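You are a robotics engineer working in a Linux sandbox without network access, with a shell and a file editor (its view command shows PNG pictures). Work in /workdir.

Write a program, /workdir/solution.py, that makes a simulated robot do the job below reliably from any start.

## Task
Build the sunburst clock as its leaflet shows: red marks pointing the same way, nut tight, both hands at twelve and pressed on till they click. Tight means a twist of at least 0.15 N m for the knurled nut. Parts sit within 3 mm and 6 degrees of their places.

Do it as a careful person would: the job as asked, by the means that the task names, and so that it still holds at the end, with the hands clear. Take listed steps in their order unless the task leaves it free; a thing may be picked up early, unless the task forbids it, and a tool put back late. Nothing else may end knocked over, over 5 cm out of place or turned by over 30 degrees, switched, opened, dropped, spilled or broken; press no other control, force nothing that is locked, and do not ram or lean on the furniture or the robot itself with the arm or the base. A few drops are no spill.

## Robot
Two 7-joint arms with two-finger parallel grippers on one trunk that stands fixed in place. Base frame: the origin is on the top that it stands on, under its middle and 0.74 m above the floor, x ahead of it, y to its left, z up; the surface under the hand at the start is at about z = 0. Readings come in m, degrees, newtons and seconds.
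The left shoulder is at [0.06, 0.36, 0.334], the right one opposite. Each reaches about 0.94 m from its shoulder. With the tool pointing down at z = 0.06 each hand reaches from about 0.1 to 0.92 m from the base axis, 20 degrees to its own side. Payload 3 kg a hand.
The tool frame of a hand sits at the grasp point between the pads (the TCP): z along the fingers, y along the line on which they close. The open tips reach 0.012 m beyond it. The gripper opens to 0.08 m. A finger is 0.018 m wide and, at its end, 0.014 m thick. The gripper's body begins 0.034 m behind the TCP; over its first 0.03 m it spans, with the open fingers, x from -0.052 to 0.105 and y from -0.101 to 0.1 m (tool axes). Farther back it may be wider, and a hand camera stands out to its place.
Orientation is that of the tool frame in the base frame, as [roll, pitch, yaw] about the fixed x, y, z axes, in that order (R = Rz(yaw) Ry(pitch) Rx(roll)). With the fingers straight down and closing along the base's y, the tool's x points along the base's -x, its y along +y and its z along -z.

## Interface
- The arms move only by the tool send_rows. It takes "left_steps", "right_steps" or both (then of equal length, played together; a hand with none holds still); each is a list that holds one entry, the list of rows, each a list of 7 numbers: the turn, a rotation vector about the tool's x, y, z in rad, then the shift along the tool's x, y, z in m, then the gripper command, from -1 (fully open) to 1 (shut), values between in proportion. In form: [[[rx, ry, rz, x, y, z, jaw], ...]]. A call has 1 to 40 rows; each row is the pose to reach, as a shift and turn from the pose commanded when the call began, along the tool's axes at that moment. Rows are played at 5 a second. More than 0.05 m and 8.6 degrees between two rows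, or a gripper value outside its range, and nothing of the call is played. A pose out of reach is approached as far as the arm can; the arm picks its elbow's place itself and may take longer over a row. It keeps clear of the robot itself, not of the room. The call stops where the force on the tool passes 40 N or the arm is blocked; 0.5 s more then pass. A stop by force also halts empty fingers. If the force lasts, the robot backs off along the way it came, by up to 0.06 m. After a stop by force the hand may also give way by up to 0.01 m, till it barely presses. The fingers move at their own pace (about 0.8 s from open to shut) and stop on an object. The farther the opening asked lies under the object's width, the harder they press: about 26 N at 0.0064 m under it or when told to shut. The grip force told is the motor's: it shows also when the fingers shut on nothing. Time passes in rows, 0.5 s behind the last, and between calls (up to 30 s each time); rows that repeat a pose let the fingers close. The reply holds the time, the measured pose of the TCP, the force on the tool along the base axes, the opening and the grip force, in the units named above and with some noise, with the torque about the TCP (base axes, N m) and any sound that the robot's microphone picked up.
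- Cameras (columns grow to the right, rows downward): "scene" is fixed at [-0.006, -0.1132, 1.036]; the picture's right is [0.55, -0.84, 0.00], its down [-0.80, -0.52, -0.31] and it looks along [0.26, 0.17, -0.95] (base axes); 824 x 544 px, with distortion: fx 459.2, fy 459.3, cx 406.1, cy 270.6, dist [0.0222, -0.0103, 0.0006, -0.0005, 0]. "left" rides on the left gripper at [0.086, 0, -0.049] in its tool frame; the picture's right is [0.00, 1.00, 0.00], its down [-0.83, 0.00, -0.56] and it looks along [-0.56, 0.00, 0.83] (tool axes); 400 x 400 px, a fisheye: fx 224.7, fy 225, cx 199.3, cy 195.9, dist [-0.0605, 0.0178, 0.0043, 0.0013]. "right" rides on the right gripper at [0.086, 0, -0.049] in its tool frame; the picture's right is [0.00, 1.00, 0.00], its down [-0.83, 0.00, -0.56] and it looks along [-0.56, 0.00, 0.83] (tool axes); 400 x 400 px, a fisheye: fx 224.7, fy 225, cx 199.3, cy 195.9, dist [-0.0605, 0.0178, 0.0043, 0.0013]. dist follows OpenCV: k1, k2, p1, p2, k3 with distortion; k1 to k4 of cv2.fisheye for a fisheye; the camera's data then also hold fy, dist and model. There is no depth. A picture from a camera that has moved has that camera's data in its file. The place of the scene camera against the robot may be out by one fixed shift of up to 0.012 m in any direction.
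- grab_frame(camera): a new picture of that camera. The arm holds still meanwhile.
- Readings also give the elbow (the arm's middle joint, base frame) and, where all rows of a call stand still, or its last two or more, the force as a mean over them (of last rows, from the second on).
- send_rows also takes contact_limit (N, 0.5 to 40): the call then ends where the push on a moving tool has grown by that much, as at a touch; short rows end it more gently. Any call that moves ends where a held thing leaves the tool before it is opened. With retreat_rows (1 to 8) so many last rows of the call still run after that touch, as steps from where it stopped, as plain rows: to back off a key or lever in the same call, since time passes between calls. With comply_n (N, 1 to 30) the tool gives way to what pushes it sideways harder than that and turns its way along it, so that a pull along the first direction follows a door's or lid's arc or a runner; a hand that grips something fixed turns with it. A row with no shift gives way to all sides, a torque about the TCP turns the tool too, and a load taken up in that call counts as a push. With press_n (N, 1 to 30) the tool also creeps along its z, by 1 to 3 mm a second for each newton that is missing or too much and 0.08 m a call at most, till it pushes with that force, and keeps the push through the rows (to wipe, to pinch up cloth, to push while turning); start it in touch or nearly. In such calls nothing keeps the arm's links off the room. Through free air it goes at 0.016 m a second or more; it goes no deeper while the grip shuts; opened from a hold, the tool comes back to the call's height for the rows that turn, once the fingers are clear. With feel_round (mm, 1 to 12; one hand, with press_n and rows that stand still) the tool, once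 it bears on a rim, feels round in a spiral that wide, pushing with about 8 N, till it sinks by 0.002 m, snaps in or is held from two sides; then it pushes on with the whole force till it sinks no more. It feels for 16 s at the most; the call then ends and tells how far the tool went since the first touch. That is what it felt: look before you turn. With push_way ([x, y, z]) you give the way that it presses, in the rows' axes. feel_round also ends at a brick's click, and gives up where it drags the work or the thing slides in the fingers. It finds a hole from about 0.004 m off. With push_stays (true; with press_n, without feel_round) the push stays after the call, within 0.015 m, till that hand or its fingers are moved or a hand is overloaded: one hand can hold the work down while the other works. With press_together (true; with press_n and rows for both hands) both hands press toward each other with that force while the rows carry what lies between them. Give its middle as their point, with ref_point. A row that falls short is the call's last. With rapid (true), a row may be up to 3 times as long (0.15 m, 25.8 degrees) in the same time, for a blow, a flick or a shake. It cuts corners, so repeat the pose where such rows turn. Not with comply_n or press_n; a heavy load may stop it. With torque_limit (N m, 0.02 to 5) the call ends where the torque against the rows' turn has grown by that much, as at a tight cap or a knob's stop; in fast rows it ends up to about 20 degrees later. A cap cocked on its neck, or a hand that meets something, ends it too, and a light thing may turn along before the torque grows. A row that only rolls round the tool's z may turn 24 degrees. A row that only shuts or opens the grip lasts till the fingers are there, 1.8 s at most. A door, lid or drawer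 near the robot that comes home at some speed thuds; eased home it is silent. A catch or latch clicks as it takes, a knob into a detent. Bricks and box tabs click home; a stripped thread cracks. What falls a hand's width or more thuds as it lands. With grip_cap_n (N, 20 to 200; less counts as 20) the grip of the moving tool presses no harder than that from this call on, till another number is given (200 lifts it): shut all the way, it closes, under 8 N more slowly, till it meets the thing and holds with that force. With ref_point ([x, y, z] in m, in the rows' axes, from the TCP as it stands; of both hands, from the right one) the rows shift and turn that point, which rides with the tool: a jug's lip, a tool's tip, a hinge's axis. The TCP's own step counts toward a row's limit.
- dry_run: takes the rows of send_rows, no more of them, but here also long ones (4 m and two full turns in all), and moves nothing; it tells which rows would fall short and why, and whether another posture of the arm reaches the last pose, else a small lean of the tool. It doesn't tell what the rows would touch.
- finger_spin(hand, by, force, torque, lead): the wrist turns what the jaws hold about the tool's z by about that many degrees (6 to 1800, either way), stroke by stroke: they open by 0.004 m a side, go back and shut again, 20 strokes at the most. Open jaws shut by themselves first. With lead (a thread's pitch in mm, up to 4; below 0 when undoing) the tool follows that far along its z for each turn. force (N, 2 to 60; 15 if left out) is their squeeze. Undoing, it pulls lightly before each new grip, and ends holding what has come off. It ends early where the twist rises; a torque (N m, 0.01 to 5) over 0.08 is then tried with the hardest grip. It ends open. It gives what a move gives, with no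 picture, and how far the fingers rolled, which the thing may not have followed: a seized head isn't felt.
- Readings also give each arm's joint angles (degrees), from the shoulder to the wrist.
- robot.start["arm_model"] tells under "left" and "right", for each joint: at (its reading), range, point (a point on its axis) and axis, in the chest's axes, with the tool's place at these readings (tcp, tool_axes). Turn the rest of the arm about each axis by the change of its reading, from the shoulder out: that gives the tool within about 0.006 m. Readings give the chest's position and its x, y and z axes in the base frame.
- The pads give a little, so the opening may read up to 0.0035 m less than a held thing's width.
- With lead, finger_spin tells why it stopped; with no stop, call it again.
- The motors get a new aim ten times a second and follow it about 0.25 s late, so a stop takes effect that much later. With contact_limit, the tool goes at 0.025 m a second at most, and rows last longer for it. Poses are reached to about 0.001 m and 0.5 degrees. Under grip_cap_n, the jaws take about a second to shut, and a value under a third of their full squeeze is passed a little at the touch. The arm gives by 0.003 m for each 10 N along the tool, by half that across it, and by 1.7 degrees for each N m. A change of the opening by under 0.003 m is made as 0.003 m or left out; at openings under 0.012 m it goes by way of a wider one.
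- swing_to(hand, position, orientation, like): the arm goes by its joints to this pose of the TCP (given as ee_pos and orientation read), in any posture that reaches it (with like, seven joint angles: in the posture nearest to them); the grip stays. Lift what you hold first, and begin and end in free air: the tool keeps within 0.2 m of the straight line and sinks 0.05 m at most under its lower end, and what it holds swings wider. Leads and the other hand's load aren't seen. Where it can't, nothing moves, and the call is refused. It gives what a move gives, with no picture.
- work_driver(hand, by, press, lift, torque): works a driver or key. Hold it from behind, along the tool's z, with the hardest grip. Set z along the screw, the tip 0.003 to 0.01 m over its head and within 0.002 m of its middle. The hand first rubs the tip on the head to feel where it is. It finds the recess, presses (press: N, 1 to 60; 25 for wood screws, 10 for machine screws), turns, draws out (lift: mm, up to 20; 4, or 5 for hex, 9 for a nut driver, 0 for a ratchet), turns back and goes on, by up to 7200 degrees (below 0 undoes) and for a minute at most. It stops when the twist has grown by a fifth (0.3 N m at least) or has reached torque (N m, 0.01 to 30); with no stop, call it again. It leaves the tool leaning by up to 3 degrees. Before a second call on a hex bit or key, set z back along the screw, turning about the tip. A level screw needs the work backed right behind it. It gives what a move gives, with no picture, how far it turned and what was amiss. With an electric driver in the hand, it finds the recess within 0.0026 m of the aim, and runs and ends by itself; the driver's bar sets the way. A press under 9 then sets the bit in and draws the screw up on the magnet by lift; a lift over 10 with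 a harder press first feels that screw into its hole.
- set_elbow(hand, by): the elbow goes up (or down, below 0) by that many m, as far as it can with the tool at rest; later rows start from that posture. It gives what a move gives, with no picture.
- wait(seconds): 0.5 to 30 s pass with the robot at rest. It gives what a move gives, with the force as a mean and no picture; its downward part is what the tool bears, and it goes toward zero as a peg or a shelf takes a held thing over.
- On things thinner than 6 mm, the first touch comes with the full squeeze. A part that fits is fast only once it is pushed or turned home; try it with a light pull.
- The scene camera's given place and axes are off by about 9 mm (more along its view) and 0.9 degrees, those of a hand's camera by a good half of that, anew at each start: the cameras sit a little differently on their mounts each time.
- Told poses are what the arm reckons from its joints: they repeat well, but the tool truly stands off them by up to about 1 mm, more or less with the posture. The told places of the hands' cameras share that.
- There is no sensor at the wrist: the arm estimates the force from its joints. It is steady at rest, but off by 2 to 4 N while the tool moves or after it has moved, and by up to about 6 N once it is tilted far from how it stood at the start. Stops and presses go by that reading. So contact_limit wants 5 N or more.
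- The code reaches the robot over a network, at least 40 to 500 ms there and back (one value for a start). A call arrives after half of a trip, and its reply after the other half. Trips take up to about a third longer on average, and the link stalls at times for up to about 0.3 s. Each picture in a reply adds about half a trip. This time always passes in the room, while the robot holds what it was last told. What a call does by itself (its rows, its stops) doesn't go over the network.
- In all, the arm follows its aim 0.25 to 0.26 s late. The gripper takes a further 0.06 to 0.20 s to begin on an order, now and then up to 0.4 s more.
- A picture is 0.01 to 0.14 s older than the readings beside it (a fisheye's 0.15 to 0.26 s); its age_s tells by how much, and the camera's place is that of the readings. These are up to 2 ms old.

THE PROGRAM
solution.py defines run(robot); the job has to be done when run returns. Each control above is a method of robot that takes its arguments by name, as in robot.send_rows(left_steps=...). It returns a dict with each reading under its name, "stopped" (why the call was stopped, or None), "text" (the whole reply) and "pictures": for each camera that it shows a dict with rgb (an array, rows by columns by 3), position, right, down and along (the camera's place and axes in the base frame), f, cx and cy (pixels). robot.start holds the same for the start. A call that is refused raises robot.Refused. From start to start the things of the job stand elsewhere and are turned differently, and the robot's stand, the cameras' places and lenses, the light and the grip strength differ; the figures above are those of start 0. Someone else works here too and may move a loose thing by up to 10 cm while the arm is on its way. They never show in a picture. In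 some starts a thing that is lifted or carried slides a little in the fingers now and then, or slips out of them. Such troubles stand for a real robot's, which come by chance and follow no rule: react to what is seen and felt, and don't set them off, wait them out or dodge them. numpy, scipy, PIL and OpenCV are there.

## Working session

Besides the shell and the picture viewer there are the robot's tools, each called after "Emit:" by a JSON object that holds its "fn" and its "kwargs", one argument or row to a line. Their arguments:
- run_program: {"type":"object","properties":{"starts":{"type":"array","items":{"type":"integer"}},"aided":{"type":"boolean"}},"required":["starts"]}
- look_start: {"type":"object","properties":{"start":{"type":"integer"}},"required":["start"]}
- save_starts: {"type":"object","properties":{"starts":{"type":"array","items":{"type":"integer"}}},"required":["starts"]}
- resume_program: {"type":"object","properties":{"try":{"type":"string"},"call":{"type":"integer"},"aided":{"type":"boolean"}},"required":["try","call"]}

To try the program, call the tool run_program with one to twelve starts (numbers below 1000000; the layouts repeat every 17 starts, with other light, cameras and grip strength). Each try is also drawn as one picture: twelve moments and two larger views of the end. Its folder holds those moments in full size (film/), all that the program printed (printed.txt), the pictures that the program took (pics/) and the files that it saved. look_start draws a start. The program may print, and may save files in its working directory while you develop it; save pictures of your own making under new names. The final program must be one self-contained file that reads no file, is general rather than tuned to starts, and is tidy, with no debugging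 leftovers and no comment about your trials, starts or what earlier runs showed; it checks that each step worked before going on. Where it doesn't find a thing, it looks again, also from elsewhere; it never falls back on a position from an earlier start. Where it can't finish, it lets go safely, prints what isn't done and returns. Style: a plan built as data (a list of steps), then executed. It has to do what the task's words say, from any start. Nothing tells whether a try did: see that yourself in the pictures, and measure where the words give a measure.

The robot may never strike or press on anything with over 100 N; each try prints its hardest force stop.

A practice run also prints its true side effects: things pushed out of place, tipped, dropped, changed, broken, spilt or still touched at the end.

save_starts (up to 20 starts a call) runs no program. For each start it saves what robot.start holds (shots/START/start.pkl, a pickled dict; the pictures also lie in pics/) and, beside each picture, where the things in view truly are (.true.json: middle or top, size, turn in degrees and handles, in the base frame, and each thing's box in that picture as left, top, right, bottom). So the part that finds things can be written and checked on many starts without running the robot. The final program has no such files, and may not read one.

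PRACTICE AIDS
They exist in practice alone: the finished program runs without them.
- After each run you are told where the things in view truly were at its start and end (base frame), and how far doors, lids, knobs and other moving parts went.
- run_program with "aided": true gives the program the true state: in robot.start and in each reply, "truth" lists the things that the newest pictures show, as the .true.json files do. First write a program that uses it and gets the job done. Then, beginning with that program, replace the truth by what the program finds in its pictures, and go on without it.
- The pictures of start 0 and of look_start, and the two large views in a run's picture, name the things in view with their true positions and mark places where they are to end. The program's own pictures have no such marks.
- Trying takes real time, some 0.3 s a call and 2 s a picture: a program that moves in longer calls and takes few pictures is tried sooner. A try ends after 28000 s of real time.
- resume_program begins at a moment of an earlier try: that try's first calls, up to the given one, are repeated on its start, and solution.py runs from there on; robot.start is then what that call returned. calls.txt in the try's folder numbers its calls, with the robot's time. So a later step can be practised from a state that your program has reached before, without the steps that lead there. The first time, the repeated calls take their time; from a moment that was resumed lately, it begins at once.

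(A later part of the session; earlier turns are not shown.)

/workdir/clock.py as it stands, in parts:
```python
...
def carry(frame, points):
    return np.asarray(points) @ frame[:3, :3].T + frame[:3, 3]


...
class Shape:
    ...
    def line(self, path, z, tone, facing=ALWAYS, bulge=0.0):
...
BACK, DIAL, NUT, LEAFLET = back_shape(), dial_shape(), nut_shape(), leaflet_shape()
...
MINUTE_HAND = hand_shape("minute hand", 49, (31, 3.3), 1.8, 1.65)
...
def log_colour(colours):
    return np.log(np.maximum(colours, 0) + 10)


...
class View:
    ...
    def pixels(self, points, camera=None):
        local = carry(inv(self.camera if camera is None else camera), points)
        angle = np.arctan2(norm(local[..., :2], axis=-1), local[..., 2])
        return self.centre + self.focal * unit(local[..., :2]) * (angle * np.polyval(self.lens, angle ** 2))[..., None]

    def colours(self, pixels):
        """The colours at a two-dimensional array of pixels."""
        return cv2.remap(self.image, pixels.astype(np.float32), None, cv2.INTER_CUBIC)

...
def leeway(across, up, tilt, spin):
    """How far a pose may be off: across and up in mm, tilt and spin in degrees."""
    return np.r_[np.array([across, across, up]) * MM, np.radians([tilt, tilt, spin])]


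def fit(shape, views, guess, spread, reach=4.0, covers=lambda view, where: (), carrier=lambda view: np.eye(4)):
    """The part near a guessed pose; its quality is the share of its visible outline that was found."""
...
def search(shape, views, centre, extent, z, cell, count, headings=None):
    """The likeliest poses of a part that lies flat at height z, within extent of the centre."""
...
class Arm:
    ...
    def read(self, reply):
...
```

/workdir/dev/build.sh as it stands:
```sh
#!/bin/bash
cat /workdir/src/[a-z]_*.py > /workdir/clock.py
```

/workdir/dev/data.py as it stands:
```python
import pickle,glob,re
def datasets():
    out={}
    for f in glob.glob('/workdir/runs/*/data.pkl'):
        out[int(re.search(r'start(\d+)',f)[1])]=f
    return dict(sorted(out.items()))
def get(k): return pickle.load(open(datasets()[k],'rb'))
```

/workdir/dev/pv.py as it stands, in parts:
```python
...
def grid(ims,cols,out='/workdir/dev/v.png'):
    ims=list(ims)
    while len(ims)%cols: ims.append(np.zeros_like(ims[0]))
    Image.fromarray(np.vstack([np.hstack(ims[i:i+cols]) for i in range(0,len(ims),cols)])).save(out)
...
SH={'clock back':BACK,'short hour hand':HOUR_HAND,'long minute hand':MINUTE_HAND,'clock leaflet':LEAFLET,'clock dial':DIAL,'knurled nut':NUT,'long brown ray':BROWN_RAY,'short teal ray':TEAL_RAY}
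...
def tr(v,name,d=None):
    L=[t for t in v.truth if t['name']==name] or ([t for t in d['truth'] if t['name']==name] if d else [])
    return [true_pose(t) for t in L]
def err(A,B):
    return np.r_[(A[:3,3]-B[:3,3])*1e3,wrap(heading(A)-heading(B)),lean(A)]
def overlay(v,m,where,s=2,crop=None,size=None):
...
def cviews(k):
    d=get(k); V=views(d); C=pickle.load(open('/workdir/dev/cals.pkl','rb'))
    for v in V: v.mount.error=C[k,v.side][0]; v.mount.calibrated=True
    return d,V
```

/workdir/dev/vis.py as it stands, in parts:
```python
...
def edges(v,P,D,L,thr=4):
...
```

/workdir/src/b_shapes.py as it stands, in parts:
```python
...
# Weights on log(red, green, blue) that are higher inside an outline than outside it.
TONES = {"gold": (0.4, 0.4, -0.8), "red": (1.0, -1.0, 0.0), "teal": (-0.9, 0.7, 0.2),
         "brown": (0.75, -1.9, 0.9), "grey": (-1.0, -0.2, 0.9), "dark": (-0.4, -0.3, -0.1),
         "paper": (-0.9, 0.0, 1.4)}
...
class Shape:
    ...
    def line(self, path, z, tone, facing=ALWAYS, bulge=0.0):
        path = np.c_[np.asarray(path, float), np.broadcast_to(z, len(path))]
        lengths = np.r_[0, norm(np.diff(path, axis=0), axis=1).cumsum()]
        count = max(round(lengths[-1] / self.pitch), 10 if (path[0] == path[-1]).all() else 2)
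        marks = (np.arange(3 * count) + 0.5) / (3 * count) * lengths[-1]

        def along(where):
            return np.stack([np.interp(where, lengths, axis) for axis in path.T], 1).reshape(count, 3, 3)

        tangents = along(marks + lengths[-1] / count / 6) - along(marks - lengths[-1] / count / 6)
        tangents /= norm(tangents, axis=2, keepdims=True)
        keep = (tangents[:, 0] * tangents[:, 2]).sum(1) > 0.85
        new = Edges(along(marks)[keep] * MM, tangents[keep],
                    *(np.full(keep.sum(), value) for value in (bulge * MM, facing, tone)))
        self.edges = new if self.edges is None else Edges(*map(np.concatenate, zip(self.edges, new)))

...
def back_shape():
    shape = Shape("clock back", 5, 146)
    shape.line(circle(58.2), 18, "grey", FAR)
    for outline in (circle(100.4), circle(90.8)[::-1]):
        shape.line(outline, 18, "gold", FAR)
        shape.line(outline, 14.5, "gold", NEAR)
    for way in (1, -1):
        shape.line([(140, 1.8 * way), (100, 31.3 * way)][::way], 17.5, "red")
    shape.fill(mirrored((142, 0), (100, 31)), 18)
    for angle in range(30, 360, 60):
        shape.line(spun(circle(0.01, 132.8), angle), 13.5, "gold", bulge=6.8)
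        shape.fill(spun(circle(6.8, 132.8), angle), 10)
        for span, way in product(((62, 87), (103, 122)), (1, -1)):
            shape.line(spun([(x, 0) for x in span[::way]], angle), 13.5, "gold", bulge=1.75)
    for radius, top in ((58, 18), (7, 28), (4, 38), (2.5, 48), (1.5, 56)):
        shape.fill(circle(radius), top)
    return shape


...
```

View /workdir/dev/v.png

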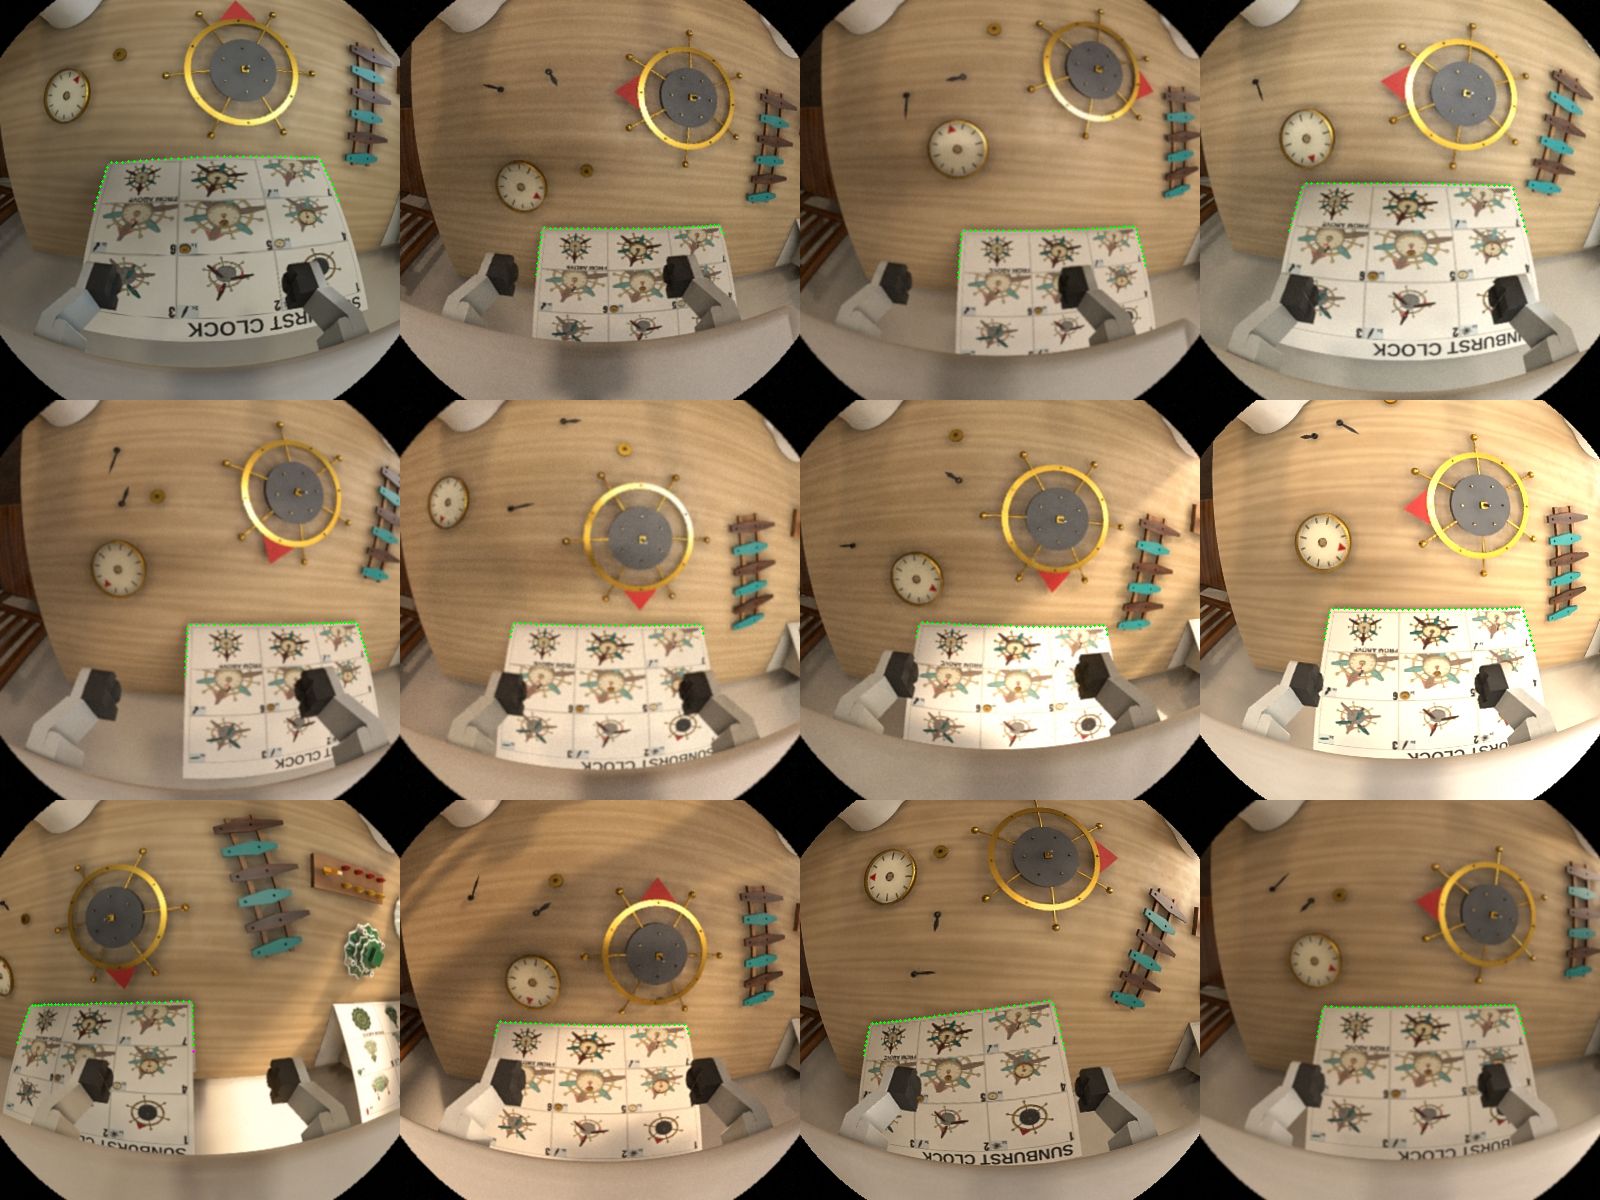

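```bash
cd /workdir; cat > dev/t4.py <<'E'
from pv import *
for k in datasets():
    d,V=cviews(k); print('--',k)
    for name,shape in SH.items():
        if shape in(BACK,LEAFLET): continue
        ray='ray' in name; side='left' if ray else 'right'
        vs=[v for v in V if v.side==side and v.tag.startswith('survey')]
        Ts=[T for v in vs for T in tr(v,name)]; t0=time.time()
        c=search(shape,vs,(.36,.12) if ray else (.25,-.36),(.3,.3) if ray else (.32,.38),.01*ray,.002 if shape is not DIAL else .003,6 if ray else 4)
        t1=time.time()
        F=[fit(shape,vs,g,leeway(3,.5,.3,6),3) for g in c]
        o=[]
        for f in F:
            e=min([err(f.pose,T) for T in Ts],key=lambda e:norm(e[:2])); good=norm(e[:2])<4 and (shape is NUT or abs(e[3])<6)
            o.append(f"{f.quality:.2f}"+(f"*({norm(e[:2]):.1f},{0 if shape is NUT else e[3]:.0f})" if good else ''))
        print(f'{name:17}',' '.join(o),round(t1-t0,1),round(time.time()-t1,1))
E
python dev/t4.py
```

```text
-- 0
short hour hand   0.72 0.83*(0.9,1) 0.42 0.40 1.9 0.1
long minute hand  0.59 0.54 0.59 0.46 1.9 0.1
clock dial        0.86*(2.1,-1) 1.2 0.0
knurled nut       0.93*(1.8,0) 0.24 0.22 0.20 1.0 0.1
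long brown ray    0.65*(1.1,0) 0.71*(0.8,1) 0.70*(0.6,0) 0.25 0.20 0.18 2.3 0.2
short teal ray    0.89*(0.5,0) 0.79*(0.6,0) 0.92*(1.4,0) 0.68 0.64 0.64 1.8 0.2
-- 2
short hour hand   0.69 0.82*(2.4,0) 0.47 0.45 2.0 0.1
long minute hand  0.93*(2.3,-0) 0.49 0.57 0.56 2.1 0.1
clock dial        0.93*(1.8,0) 1.3 0.0
knurled nut       0.95*(1.9,0) 0.27 0.19 0.27 1.0 0.1
long brown ray    0.89*(0.7,-1) 0.66*(1.3,-1) 0.65*(1.2,-0) 0.24 0.22 0.22 2.0 0.2
short teal ray    0.87*(0.3,-1) 0.67 0.76*(0.8,-1) 0.61 0.85*(1.1,-0) 0.76 1.8 0.2
-- 3
short hour hand   0.68 0.70*(1.2,-1) 0.50 0.43 2.0 0.1
long minute hand  0.82*(1.1,1) 0.47 0.49 0.58 2.0 0.1
clock dial        0.78*(1.5,-1) 1.3 0.0
knurled nut       0.71*(1.9,0) 0.23 0.26 0.26 0.9 0.1
long brown ray    0.80*(1.1,-0) 0.85*(1.2,-0) 0.73*(0.8,-0) 0.23 0.24 0.16 2.0 0.2
short teal ray    0.89*(1.1,-0) 0.69 0.85*(1.1,-0) 0.66 0.77*(0.7,-1) 0.64 1.5 0.2
-- 4
short hour hand   0.67 0.79*(2.0,-0) 0.32 0.37 1.8 0.1
long minute hand  0.87*(1.3,-0) 0.42 0.46 0.47 1.8 0.1
clock dial        0.86*(1.6,1) 0.22 0.18 1.2 0.1
knurled nut       0.83*(1.6,0) 0.23 0.30 0.20 0.9 0.1
long brown ray    0.81*(0.6,1) 0.66*(0.6,1) 0.57*(0.8,1) 0.25 0.23 0.21 1.9 0.2
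short teal ray    0.77*(1.0,1) 0.80*(0.4,1) 0.79*(0.2,1) 0.70 0.66 0.64 1.5 0.2
-- 5
short hour hand   0.69 0.75*(2.1,1) 0.39 0.44 1.8 0.1
long minute hand  0.83*(1.2,0) 0.51 0.63 0.49 1.7 0.1
clock dial        0.83*(1.8,1) 1.2 0.0
knurled nut       0.94*(1.4,0) 0.29 0.17 0.26 0.9 0.1
long brown ray    0.59*(0.3,-1) 0.65*(1.2,-0) 0.60*(0.5,-1) 0.21 0.18 0.17 2.1 0.2
short teal ray    0.58*(0.8,-0) 0.76*(1.1,-1) 0.63 0.60 0.73*(2.3,-1) 0.69 1.6 0.2
-- 7
short hour hand   0.63 0.75*(1.3,0) 0.53 0.42 1.8 0.1
long minute hand  0.81*(1.8,0) 0.49 0.51 0.42 1.8 0.1
clock dial        0.80*(0.5,-1) 0.13 1.2 0.1
knurled nut       0.63*(0.7,0) 0.27 0.25 0.20 0.9 0.1
long brown ray    0.73*(1.8,0) 0.62*(2.1,1) 0.55*(1.6,1) 0.32 0.22 0.23 2.0 0.2
short teal ray    0.71*(0.6,0) 0.74*(0.4,1) 0.58 0.65 0.66*(1.5,-0) 0.66 1.5 0.2
-- 8
short hour hand   0.82*(0.9,0) 0.72 0.54 0.49 1.8 0.1
long minute hand  0.92*(1.6,1) 0.58 0.53 0.55 1.8 0.1
clock dial        0.82*(0.7,-1) 1.1 0.0
knurled nut       0.99*(0.3,0) 0.25 0.24 0.19 0.9 0.1
long brown ray    0.86*(1.3,0) 0.78*(0.6,1) 0.66*(1.2,1) 0.21 0.20 0.21 2.1 0.2
short teal ray    0.83*(0.9,0) 0.76*(0.2,1) 0.68 0.70 0.81*(1.6,-0) 0.76 1.5 0.2
-- 11
short hour hand   0.66 0.82*(2.8,0) 0.50 0.45 1.8 0.1
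long minute hand  0.92*(2.2,0) 0.54 0.46 0.53 1.8 0.1
clock dial        0.91*(1.7,0) 1.2 0.1
knurled nut       0.90*(2.4,0) 0.26 0.33 0.21 0.9 0.1
long brown ray    0.70*(1.3,-1) 0.78*(2.0,0) 0.56*(0.2,-1) 0.18 0.25 0.29 2.1 0.2
short teal ray    0.64*(0.9,-0) 0.55 0.63*(2.8,-1) 0.64 0.68*(1.2,-1) 0.56 1.5 0.2
-- 12
short hour hand   0.83*(2.2,1) 0.49 0.49 0.50 1.8 0.1
long minute hand  0.49 0.49 0.43 0.46 1.8 0.1
clock dial        0.85*(2.7,1) 1.2 0.0
knurled nut       0.78*(2.6,0) 0.19 0.26 0.26 0.9 0.1
long brown ray    0.67*(1.4,0) 0.72*(1.3,0) 0.70*(2.1,-0) 0.20 0.36 0.18 2.0 0.2
short teal ray    0.82*(1.1,0) 0.80*(1.7,0) 0.63 0.88*(2.0,0) 0.74 0.64 1.5 0.2
-- 13
short hour hand   0.70 0.81*(0.9,0) 0.51 0.35 1.7 0.1
long minute hand  0.92*(2.0,-1) 0.55 0.55 0.55 1.8 0.1
clock dial        0.92*(1.8,-0) 0.14 1.1 0.1
knurled nut       0.96*(0.8,0) 0.28 0.27 0.19 0.8 0.1
long brown ray    0.90*(1.7,0) 0.69*(1.4,0) 0.71*(1.1,0) 0.23 0.28 0.21 1.9 0.2
short teal ray    0.85*(1.4,1) 0.90*(0.8,1) 0.92*(1.4,0) 0.68 0.69 0.69 1.5 0.2
-- 14
short hour hand   0.77 0.86*(1.0,-0) 0.51 0.47 1.8 0.1
long minute hand  0.93*(0.6,0) 0.58 0.59 0.34 1.8 0.1
clock dial        0.92*(1.5,0) 1.1 0.0
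knurled nut       0.94*(0.8,0) 0.28 0.34 0.20 0.9 0.1
long brown ray    0.93*(0.1,1) 0.74*(0.5,1) 0.68*(0.8,1) 0.15 0.26 0.25 2.0 0.2
short teal ray    0.85*(1.0,1) 0.80*(0.2,1) 0.76 0.74*(0.3,1) 0.66 0.60 1.5 0.2
-- 15
short hour hand   0.68 0.80*(2.6,-0) 0.44 0.50 1.8 0.1
long minute hand  0.87*(0.7,-0) 0.59 0.48 0.57 1.8 0.1
clock dial        0.80*(1.8,1) 1.2 0.0
knurled nut       0.92*(1.0,0) 0.23 0.21 0.31 0.9 0.1
long brown ray    0.84*(0.3,-0) 0.70*(0.2,-0) 0.74*(0.6,-0) 0.20 0.23 0.24 2.0 0.2
short teal ray    0.79*(0.5,-0) 0.90*(0.5,-0) 0.64 0.70 0.87*(0.7,-0) 0.69 1.5 0.2
```

```bash
cd /workdir; cat > dev/t5.py <<'E'
from pv import *
names=sys.argv[1].split(','); crop=int(sys.argv[2]); s=int(sys.argv[3]); ims=[]
for name,shape in SH.items():
    if not any(n in name for n in names): continue
    for k in datasets():
        d,V=cviews(k)
        for v in [v for v in V if v.tag==name][:1]:
            Ts=tr(v,name); T=min(Ts,key=lambda T:norm(T[:2,3]-v.tool[:2,3]))
            f=fit(shape,[v],T,leeway(2,.5,.3,2),4)
            print(k,name,err(f.pose,T),round(f.quality,2)); im=overlay(v,f.matches[0],f.pose,s,crop); cv2.putText(im,f"{k}",(5,15),0,.5,(255,0,255),1); ims.append(im)
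n=1600//(crop*s); grid(ims[::max(1,len(ims)//(n*2))][:n*2],n)
E
python dev/t5.py ray 190 2; cp dev/v.png dev/v2.png;  python dev/t5.py dial 200 2
```

```text
0 long brown ray [0.36 0.07 0.29 0.12 0.01] 0.66
2 long brown ray [-0.24  0.89 -0.08 -0.39  0.13] 0.84
3 long brown ray [ 0.16 -0.35  0.19 -0.32  0.1 ] 0.61
4 long brown ray [0.13 0.52 0.01 0.57 0.15] 0.86
5 long brown ray [-0.07  0.5   0.36 -0.38  0.02] 0.69
7 long brown ray [-0.52 -0.17  0.38  0.38  0.09] 0.84
8 long brown ray [-0.21  0.71 -0.18  0.19  0.1 ] 0.77
11 long brown ray [-0.   -0.05  0.34 -0.45  0.07] 0.61
12 long brown ray [0.63 0.09 0.65 0.08 0.08] 0.8
13 long brown ray [0.05 0.15 0.47 0.45 0.04] 0.66
14 long brown ray [0.65 0.08 0.1  0.37 0.  ] 0.73
15 long brown ray [-0.01  0.79 -0.12  0.08  0.02] 0.29
0 short teal ray [ 0.85  0.74 -0.03  0.39  0.14] 0.93
2 short teal ray [ 0.22  1.01 -0.3  -0.62  0.2 ] 1.0
3 short teal ray [ 0.34 -0.61 -0.48 -0.38  0.14] 1.0
4 short teal ray [ 0.49  0.87 -0.09  0.42  0.1 ] 1.0
5 short teal ray [ 0.26 -0.06  0.15 -0.6   0.06] 1.0
7 short teal ray [-0.8  -0.83 -0.32  0.4   0.07] 0.98
8 short teal ray [-0.59 -0.18 -0.22  0.18  0.1 ] 0.95
11 short teal ray [ 0.34  0.28  0.09 -0.15  0.02] 0.96
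12 short teal ray [0.58 0.27 0.23 0.15 0.07] 1.0
13 short teal ray [-0.27  0.54  0.    0.14  0.07] 0.96
14 short teal ray [ 0.91 -0.07  0.    0.39  0.07] 1.0
15 short teal ray [ 0.13  0.16  0.2  -0.33  0.01] 0.96
0 clock dial [-0.69 -0.33  0.38 -0.5   0.04] 0.99
2 clock dial [ 1.62 -0.41  0.35 -0.08  0.21] 0.85
3 clock dial [-0.45 -0.37 -0.14 -0.09  0.17] 0.88
4 clock dial [ 0.53 -0.69  1.57  0.02  0.17] 0.87
5 clock dial [-1.   -0.5   0.72 -0.04  0.12] 0.85
7 clock dial [-0.93  0.1   0.25 -0.12  0.15] 0.96
8 clock dial [ 0.23 -0.01  0.16 -0.07  0.15] 0.84
11 clock dial [ 0.4  -0.41  0.51  0.51  0.17] 0.85
12 clock dial [ 1.07 -0.92  1.07  0.64  0.15] 0.81
13 clock dial [-0.24 -1.17  0.89 -0.2   0.11] 0.83
14 clock dial [ 0.63 -0.75 -0.48 -0.02  0.02] 0.97
15 clock dial [-0.38 -0.92  0.44 -0.17  0.21] 0.81
```

View /workdir/dev/v2.png

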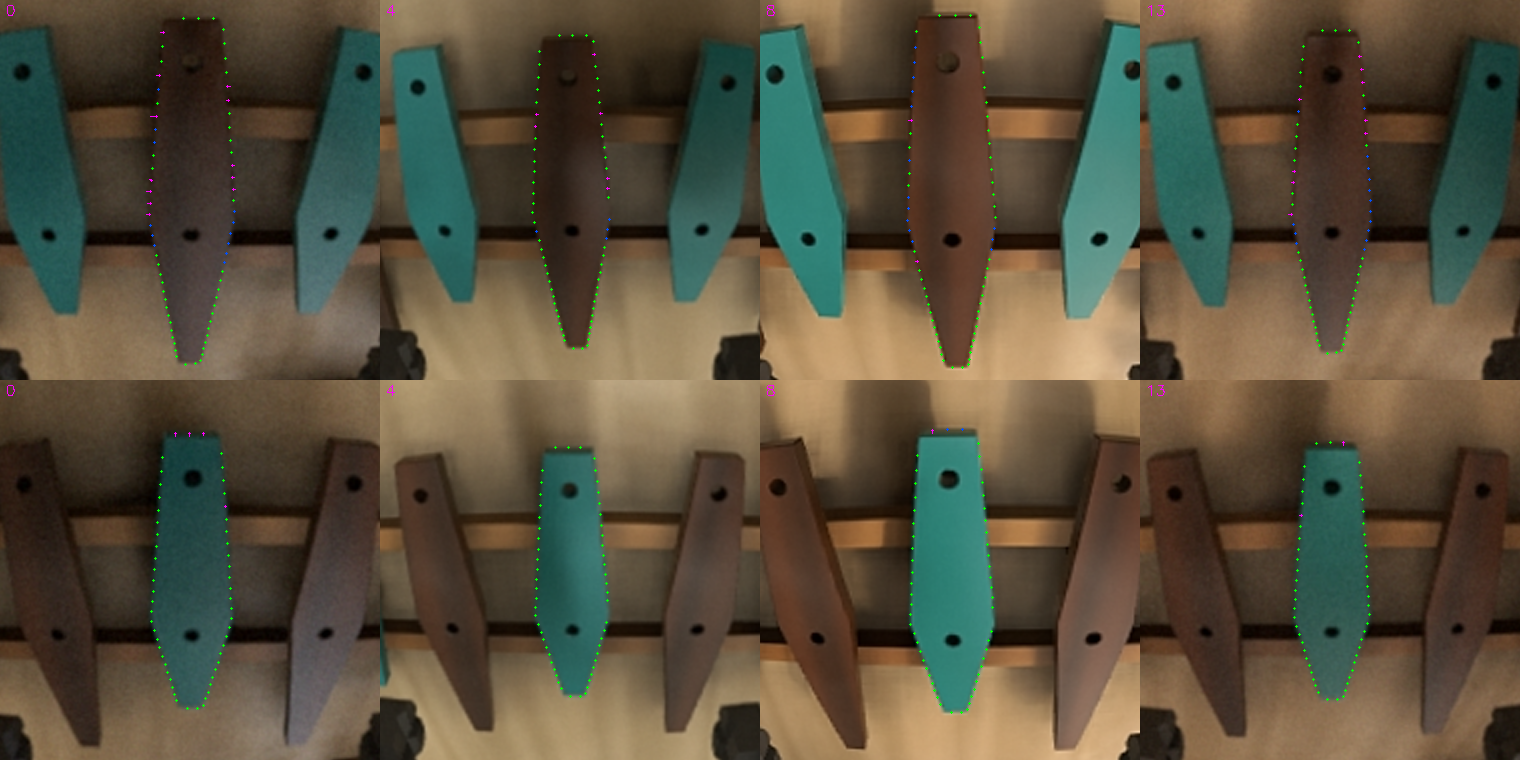

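View /workdir/dev/v.png

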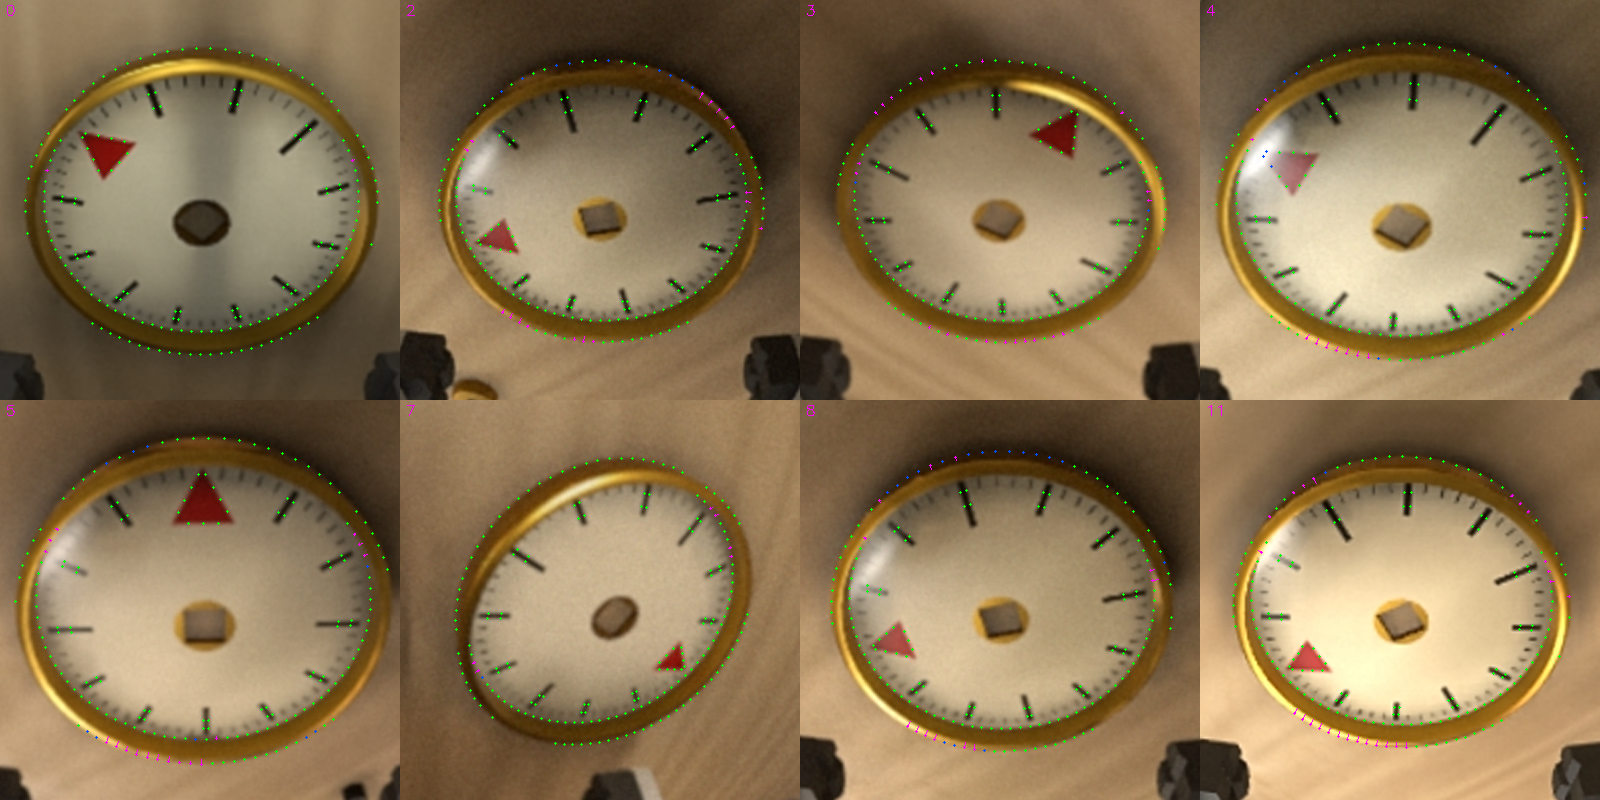

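```bash
cd /workdir; sed -i 's/10 if (path\[0\] == path\[-1\]).all() else 2/10 if np.allclose(path[0], path[-1]) else 2/' src/b_shapes.py; dev/build.sh; cat > dev/t6.py <<'E'
from pv import *
import matplotlib; matplotlib.use('Agg'); import matplotlib.pyplot as plt
fig,ax=plt.subplots(2,4,figsize=(16,8))
for col,name in enumerate(['long brown ray','knurled nut','clock dial','clock back']):
    shape=SH[name]; D=[]
    for k in datasets():
        d,V=cviews(k)
        for v in [v for v in V if v.tag==name or (name=='clock back' and v.tag in('cal1','cal2'))]:
            Ts=tr(v,name); T=min(Ts,key=lambda T:norm(T[:2,3]-v.tool[:2,3]))
            f=fit(shape,[v],T,leeway(1,.5,.3,1),2); m=f.matches[0]; px=v.pixels(carry(f.pose,m.points))
            t=np.stack([-m.normals[:,1],m.normals[:,0]],1)
            c=np.mean([v.colours((px+t*j)[:,None]+m.normals[:,None]*np.array([-1.25,1.25])[:,None]) for j in(-2,0,2)],0); l=log_colour(c)
            sel=np.isin(shape.edges.tone[m.pieces],['brown','gold'])&(shape.edges.bulge[m.pieces]<.003)
            D.append((l[:,0]-l[:,1])[sel])
    D=np.vstack(D); ax[0,col].scatter(D[:,0]-D[:,1],D[:,2]-D[:,1],s=3,c=D[:,1],cmap='jet',vmin=-1,vmax=1); ax[0,col].set_title(name+' R-G vs B-G'); ax[0,col].grid()
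    ax[1,col].scatter(D[:,1],D@TONES['brown' if col==0 else 'gold'],s=3); ax[1,col].grid(); ax[1,col].set_title('G vs tone')
plt.tight_layout(); plt.savefig('dev/v.png')
E
python dev/t6.py
```

```text
Traceback (most recent call last):
  File "/workdir/dev/t6.py", line 2, in <module>
    import matplotlib; matplotlib.use('Agg'); import matplotlib.pyplot as plt
    ^^^^^^^^^^^^^^^^^
ModuleNotFoundError: No module named 'matplotlib'
```

View /workdir/dev/v.png

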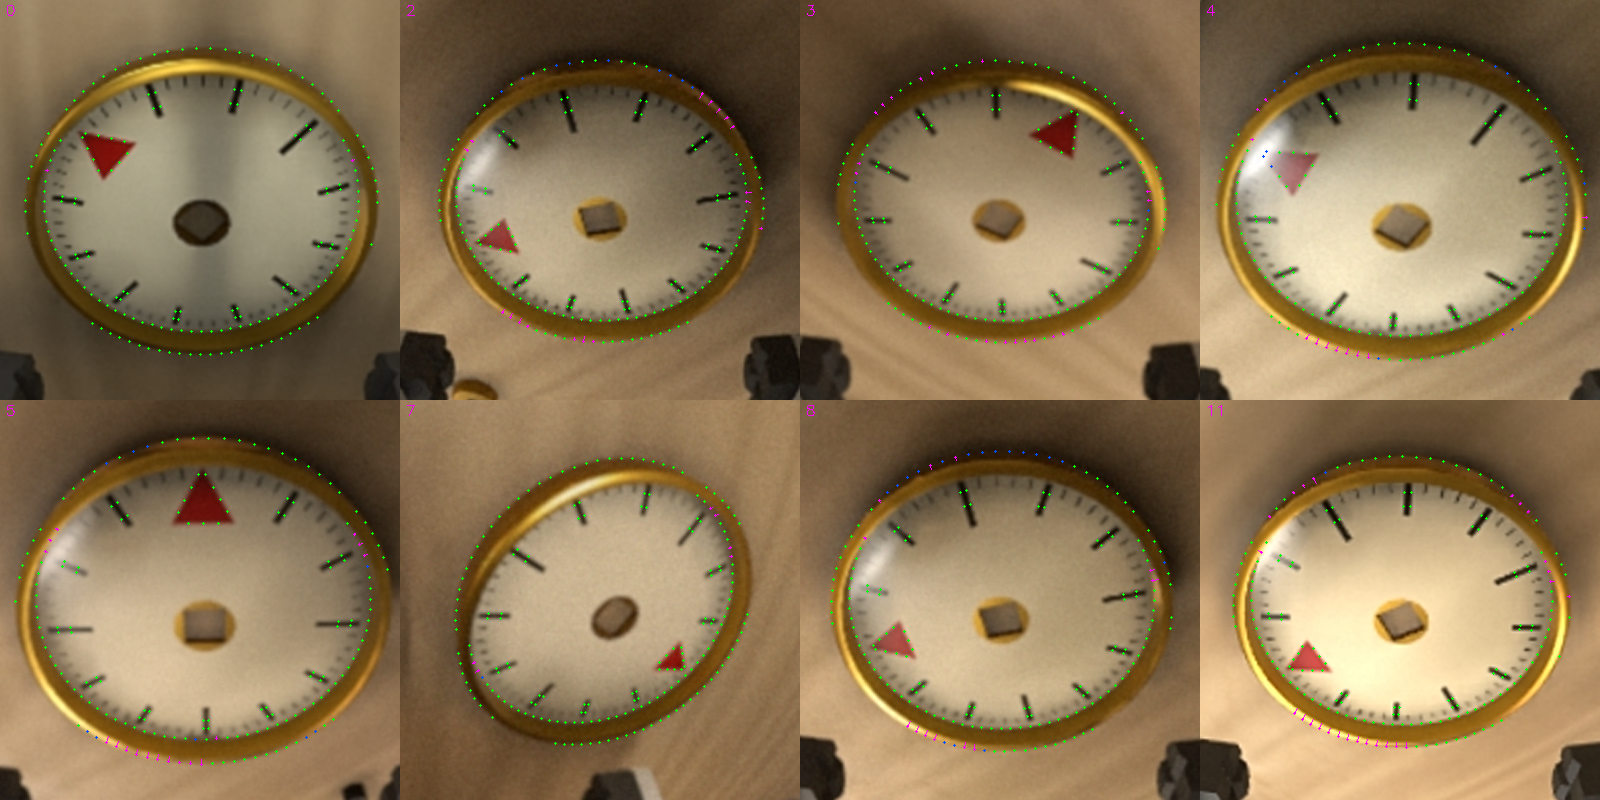

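```bash
cd /workdir; python - <<'E'
s=open('dev/t6.py').read()
s=s.replace("import matplotlib; matplotlib.use('Agg'); import matplotlib.pyplot as plt\nfig,ax=plt.subplots(2,4,figsize=(16,8))","""A=[];B=[]
def sc(x,y,title,R=1.):
    im=np.full((300,300,3),255,np.uint8)
    for t in np.arange(-R,R,R/4): p=int(150+t/R*150); im[p]=im[:,p]=220
    im[150]=im[:,150]=100
    im[np.clip(150-y/R*150,0,299).astype(int),np.clip(150+x/R*150,0,299).astype(int)]=(200,0,0); cv2.putText(im,title,(3,12),0,.4,(0,0,0)); return im""")
s=s[:s.index("    D=np.vstack(D)")]+"""    D=np.vstack(D); A.append(sc(D[:,0]-D[:,1],D[:,2]-D[:,1],name+' x R-G, y B-G',.6)); B.append(sc(D[:,1],D@TONES['brown' if col==0 else 'gold'],'x G, y tone'))
grid(A+B,4)
"""
open('dev/t6.py','w').write(s)
E
python dev/t6.py
```

```text
(no output)
```

View /workdir/dev/v.png

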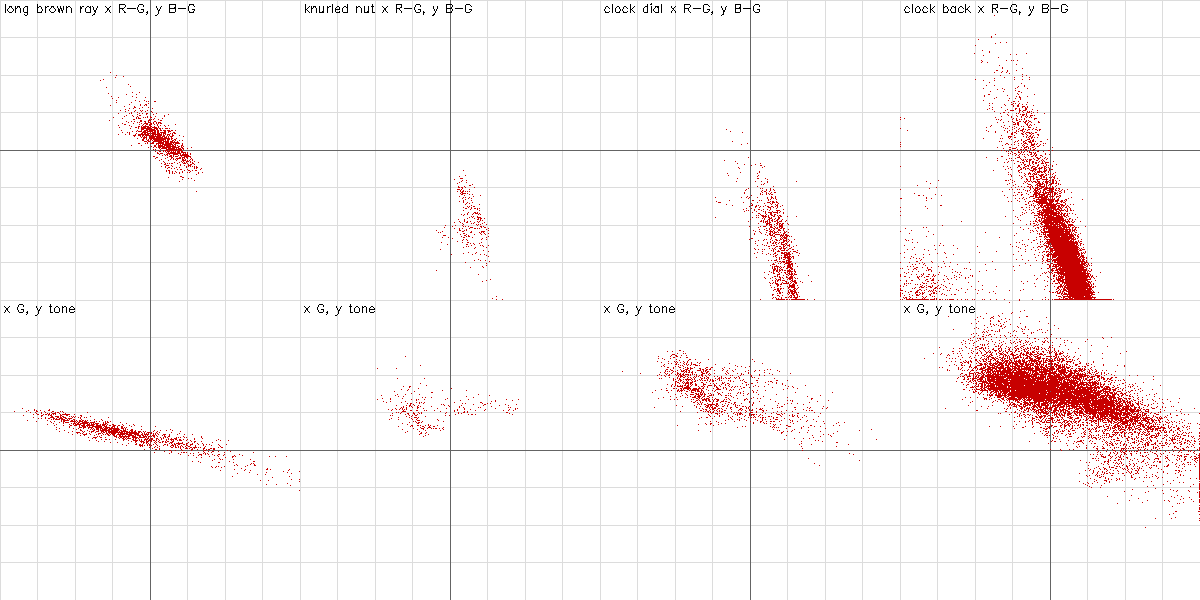

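```bash
cd /workdir; sed -i 's/"gold": (0.4, 0.4, -0.8)/"gold": (0.5, 0.45, -0.8)/; s/"brown": (0.75, -1.9, 0.9)/"brown": (1.6, -3.25, 1.6)/' src/b_shapes.py; dev/build.sh; python dev/t5.py brown 190 2 | awk '{printf "%s ", $NF}'; python dev/t5.py nut,hand 90 3; python dev/t4.py | grep -E "minute|brown"
```

```text
0.79 0.86 0.76 0.88 0.78 0.92 0.92 0.78 0.82 0.84 0.82 0.63 0 short hour hand [-0.27 -0.66  0.09 -0.18  0.12] 0.94
2 short hour hand [ 1.54 -0.12  0.11  0.09  0.13] 0.92
3 short hour hand [-0.6   0.11  0.07  0.28  0.06] 0.83
5 short hour hand [-1.48  0.03  0.07  0.04  0.07] 0.8
7 short hour hand [-0.81  0.74  0.05 -0.45  0.14] 0.88
8 short hour hand [-0.32  0.25 -0.02 -0.24  0.  ] 0.89
12 short hour hand [-0.16  0.26  0.08  0.16  0.02] 0.93
13 short hour hand [-0.14 -0.54  0.09  0.02  0.09] 0.83
14 short hour hand [ 0.44 -1.65 -0.04 -0.21  0.12] 0.94
15 short hour hand [-0.97 -2.17 -0.05 -0.13  0.04] 0.72
2 long minute hand [ 1.68 -1.    0.07 -0.2   0.01] 0.97
3 long minute hand [-0.48 -0.34  0.03  0.8   0.03] 0.8
4 long minute hand [1.5  0.26 0.21 0.07 0.13] 0.97
5 long minute hand [-0.78 -0.17 -0.16  0.06  0.02] 0.91
7 long minute hand [-0.73 -0.06 -0.04  0.16  0.11] 0.9
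8 long minute hand [0.05 0.04 0.09 0.03 0.06] 0.97
12 long minute hand [0.65 0.26 0.12 0.11 0.11] 0.93
13 long minute hand [-0.4  -0.32  0.12  0.01  0.09] 0.91
14 long minute hand [ 0.43 -0.89  0.08  0.04  0.13] 0.96
15 long minute hand [-0.34 -0.76 -0.11 -0.09  0.08] 0.86
0 knurled nut [-0.44 -1.76 -0.39 -0.    0.04] 0.62
2 knurled nut [ 1.15  0.44 -0.52 -0.    0.04] 0.57
3 knurled nut [-0.85 -0.3  -0.5  -0.    0.04] 0.57
4 knurled nut [ 0.19  1.12 -0.59  0.    0.05] 0.59
5 knurled nut [-1.01 -0.8  -0.58 -0.    0.08] 0.65
7 knurled nut [-1.27 -0.09 -0.45  0.    0.04] 0.68
8 knurled nut [ 0.48  1.11 -0.5   0.    0.07] 0.62
11 knurled nut [-0.76  0.57 -0.54  0.    0.04] 0.68
12 knurled nut [-0.91 -1.1  -0.45  0.    0.04] 0.73
13 knurled nut [ 0.61  0.22 -0.43 -0.    0.06] 0.7
14 knurled nut [ 0.25 -0.3  -0.49  0.    0.01] 0.51
15 knurled nut [-0.17 -0.61 -0.47  0.    0.03] 0.57
long minute hand  0.57 0.48 0.86*(0.6,-0) 0.56 2.4 0.1
long brown ray    0.77*(0.3,0) 0.73*(0.6,0) 0.76*(0.5,0) 0.43 0.45 0.49 2.6 0.2
long minute hand  0.79*(2.3,-0) 0.52 0.51 0.46 2.3 0.1
long brown ray    0.79*(1.2,-0) 0.72*(1.2,-0) 0.83*(0.8,-0) 0.60 0.39 0.26 2.5 0.2
long minute hand  0.71*(0.9,0) 0.49 0.48 0.40 2.3 0.1
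long brown ray    0.88*(1.0,-0) 0.87*(0.6,-0) 0.41 0.84*(1.1,-0) 0.37 0.38 2.5 0.2
long minute hand  0.75*(1.4,-0) 0.37 0.43 0.41 2.3 0.1
long brown ray    0.71*(1.2,1) 0.84*(0.1,1) 0.76*(0.8,1) 0.52 0.35 0.32 2.4 0.2
long minute hand  0.72*(1.5,0) 0.44 0.55 0.41 2.2 0.1
long brown ray    0.71*(0.5,-1) 0.70*(0.4,-1) 0.77*(1.1,-1) 0.46 0.43 0.32 2.4 0.2
long minute hand  0.70*(1.8,0) 0.52 0.50 0.43 2.2 0.1
long brown ray    0.67*(1.8,0) 0.62*(1.6,1) 0.64*(1.7,1) 0.51 0.49 0.37 2.4 0.2
long minute hand  0.80*(1.7,0) 0.48 0.46 0.44 2.2 0.1
long brown ray    0.76*(1.1,1) 0.81*(1.1,1) 0.75*(1.4,0) 0.48 0.49 0.34 2.4 0.2
long minute hand  0.81*(2.2,0) 0.51 0.51 0.44 2.3 0.1
long brown ray    0.67*(1.2,-1) 0.67*(0.4,-0) 0.65*(2.3,1) 0.45 0.51 0.44 2.5 0.2
long minute hand  0.44 0.46 0.39 0.36 2.4 0.1
long brown ray    0.72*(1.3,0) 0.73*(1.7,0) 0.76*(1.0,0) 0.50 0.39 0.35 2.6 0.2
long minute hand  0.78*(2.0,-1) 0.48 0.51 0.46 2.6 0.1
long brown ray    0.81*(1.1,0) 0.81*(1.3,0) 0.81*(1.6,1) 0.43 0.52 0.57 2.9 0.2
long minute hand  0.81*(0.5,0) 0.54 0.55 0.53 2.7 0.2
long brown ray    0.80*(0.1,1) 0.92*(0.2,0) 0.66*(1.2,1) 0.50 0.36 0.32 2.9 0.2
long minute hand  0.74*(0.7,-0) 0.53 0.50 0.45 2.6 0.1
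long brown ray    0.83*(0.7,-0) 0.75*(0.6,-1) 0.87*(0.2,-0) 0.49 0.51 0.39 2.9 0.2
```

View /workdir/dev/v.png

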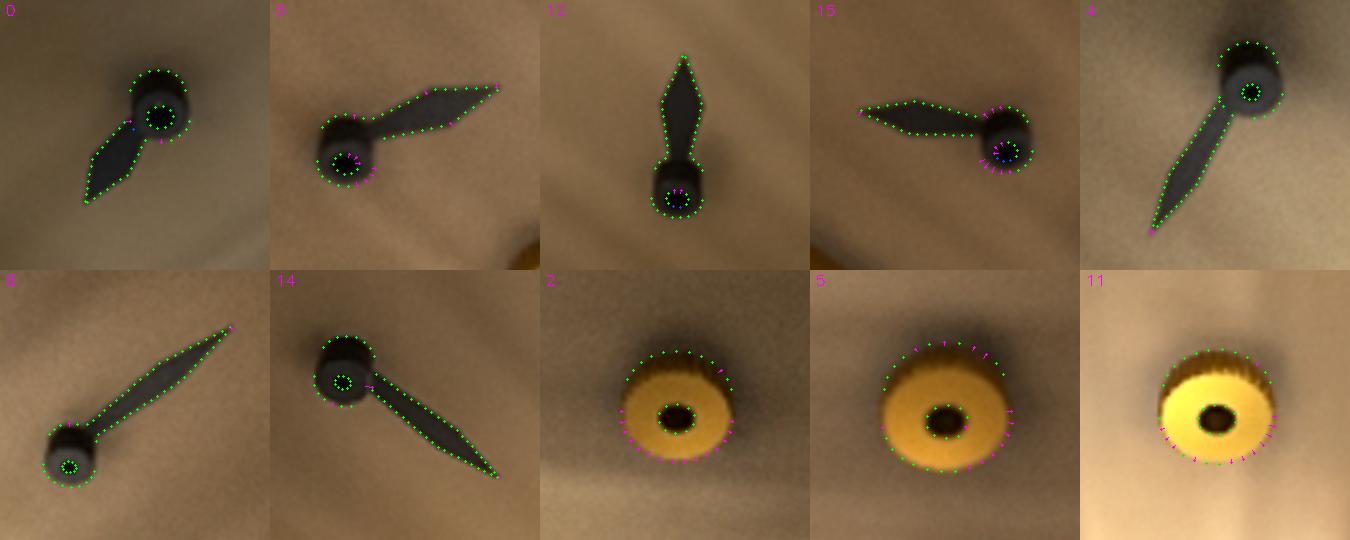

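```bash
cd /workdir; cat > dev/t7.py <<'E'
from pv import *
ims=[]
for k in (0,12):
    d,V=cviews(k); vs=[v for v in V if v.side=='right' and v.tag.startswith('survey')]
    c=search(MINUTE_HAND,vs,(.25,-.36),(.32,.38),0,.002,12)
    T=[T for v in vs for T in tr(v,'long minute hand')][0]; print(T[:2,3],[g[:2,3].round(3).tolist() for g in c], fit(MINUTE_HAND,vs,T,leeway(3,.5,.3,6),3).quality)
    for v in vs:
        im=v.raw.copy()
        for i,g in enumerate(c):
            p=v.pixels(carry(g,[[0,0,0],[.049,0,0]])).astype(int); cv2.line(im,tuple(p[0]),tuple(p[1]),(255,0,255),1); cv2.putText(im,str(i),tuple(p[0]),0,.35,(0,255,0))
        ims.append(im)
grid(ims,3)
E
python dev/t7.py
```

```text
[ 0.03 -0.23] [[0.244, -0.322], [0.23, -0.338], [0.034, -0.23], [0.284, -0.306], [0.308, -0.422], [0.226, -0.38], [0.332, -0.398], [0.254, -0.418], [0.308, -0.312], [0.274, -0.424], [0.234, -0.398], [0.444, -0.072]] 0.8571428571428571
[ 0.12 -0.64] [[0.466, -0.584], [0.428, -0.578], [0.452, -0.58], [0.366, 0.002], [0.384, -0.608], [0.4, -0.592], [0.246, -0.57], [0.552, -0.358], [0.352, 0.014], [0.38, -0.642], [0.488, -0.61], [0.266, -0.55]] 0.7910447761194029
```

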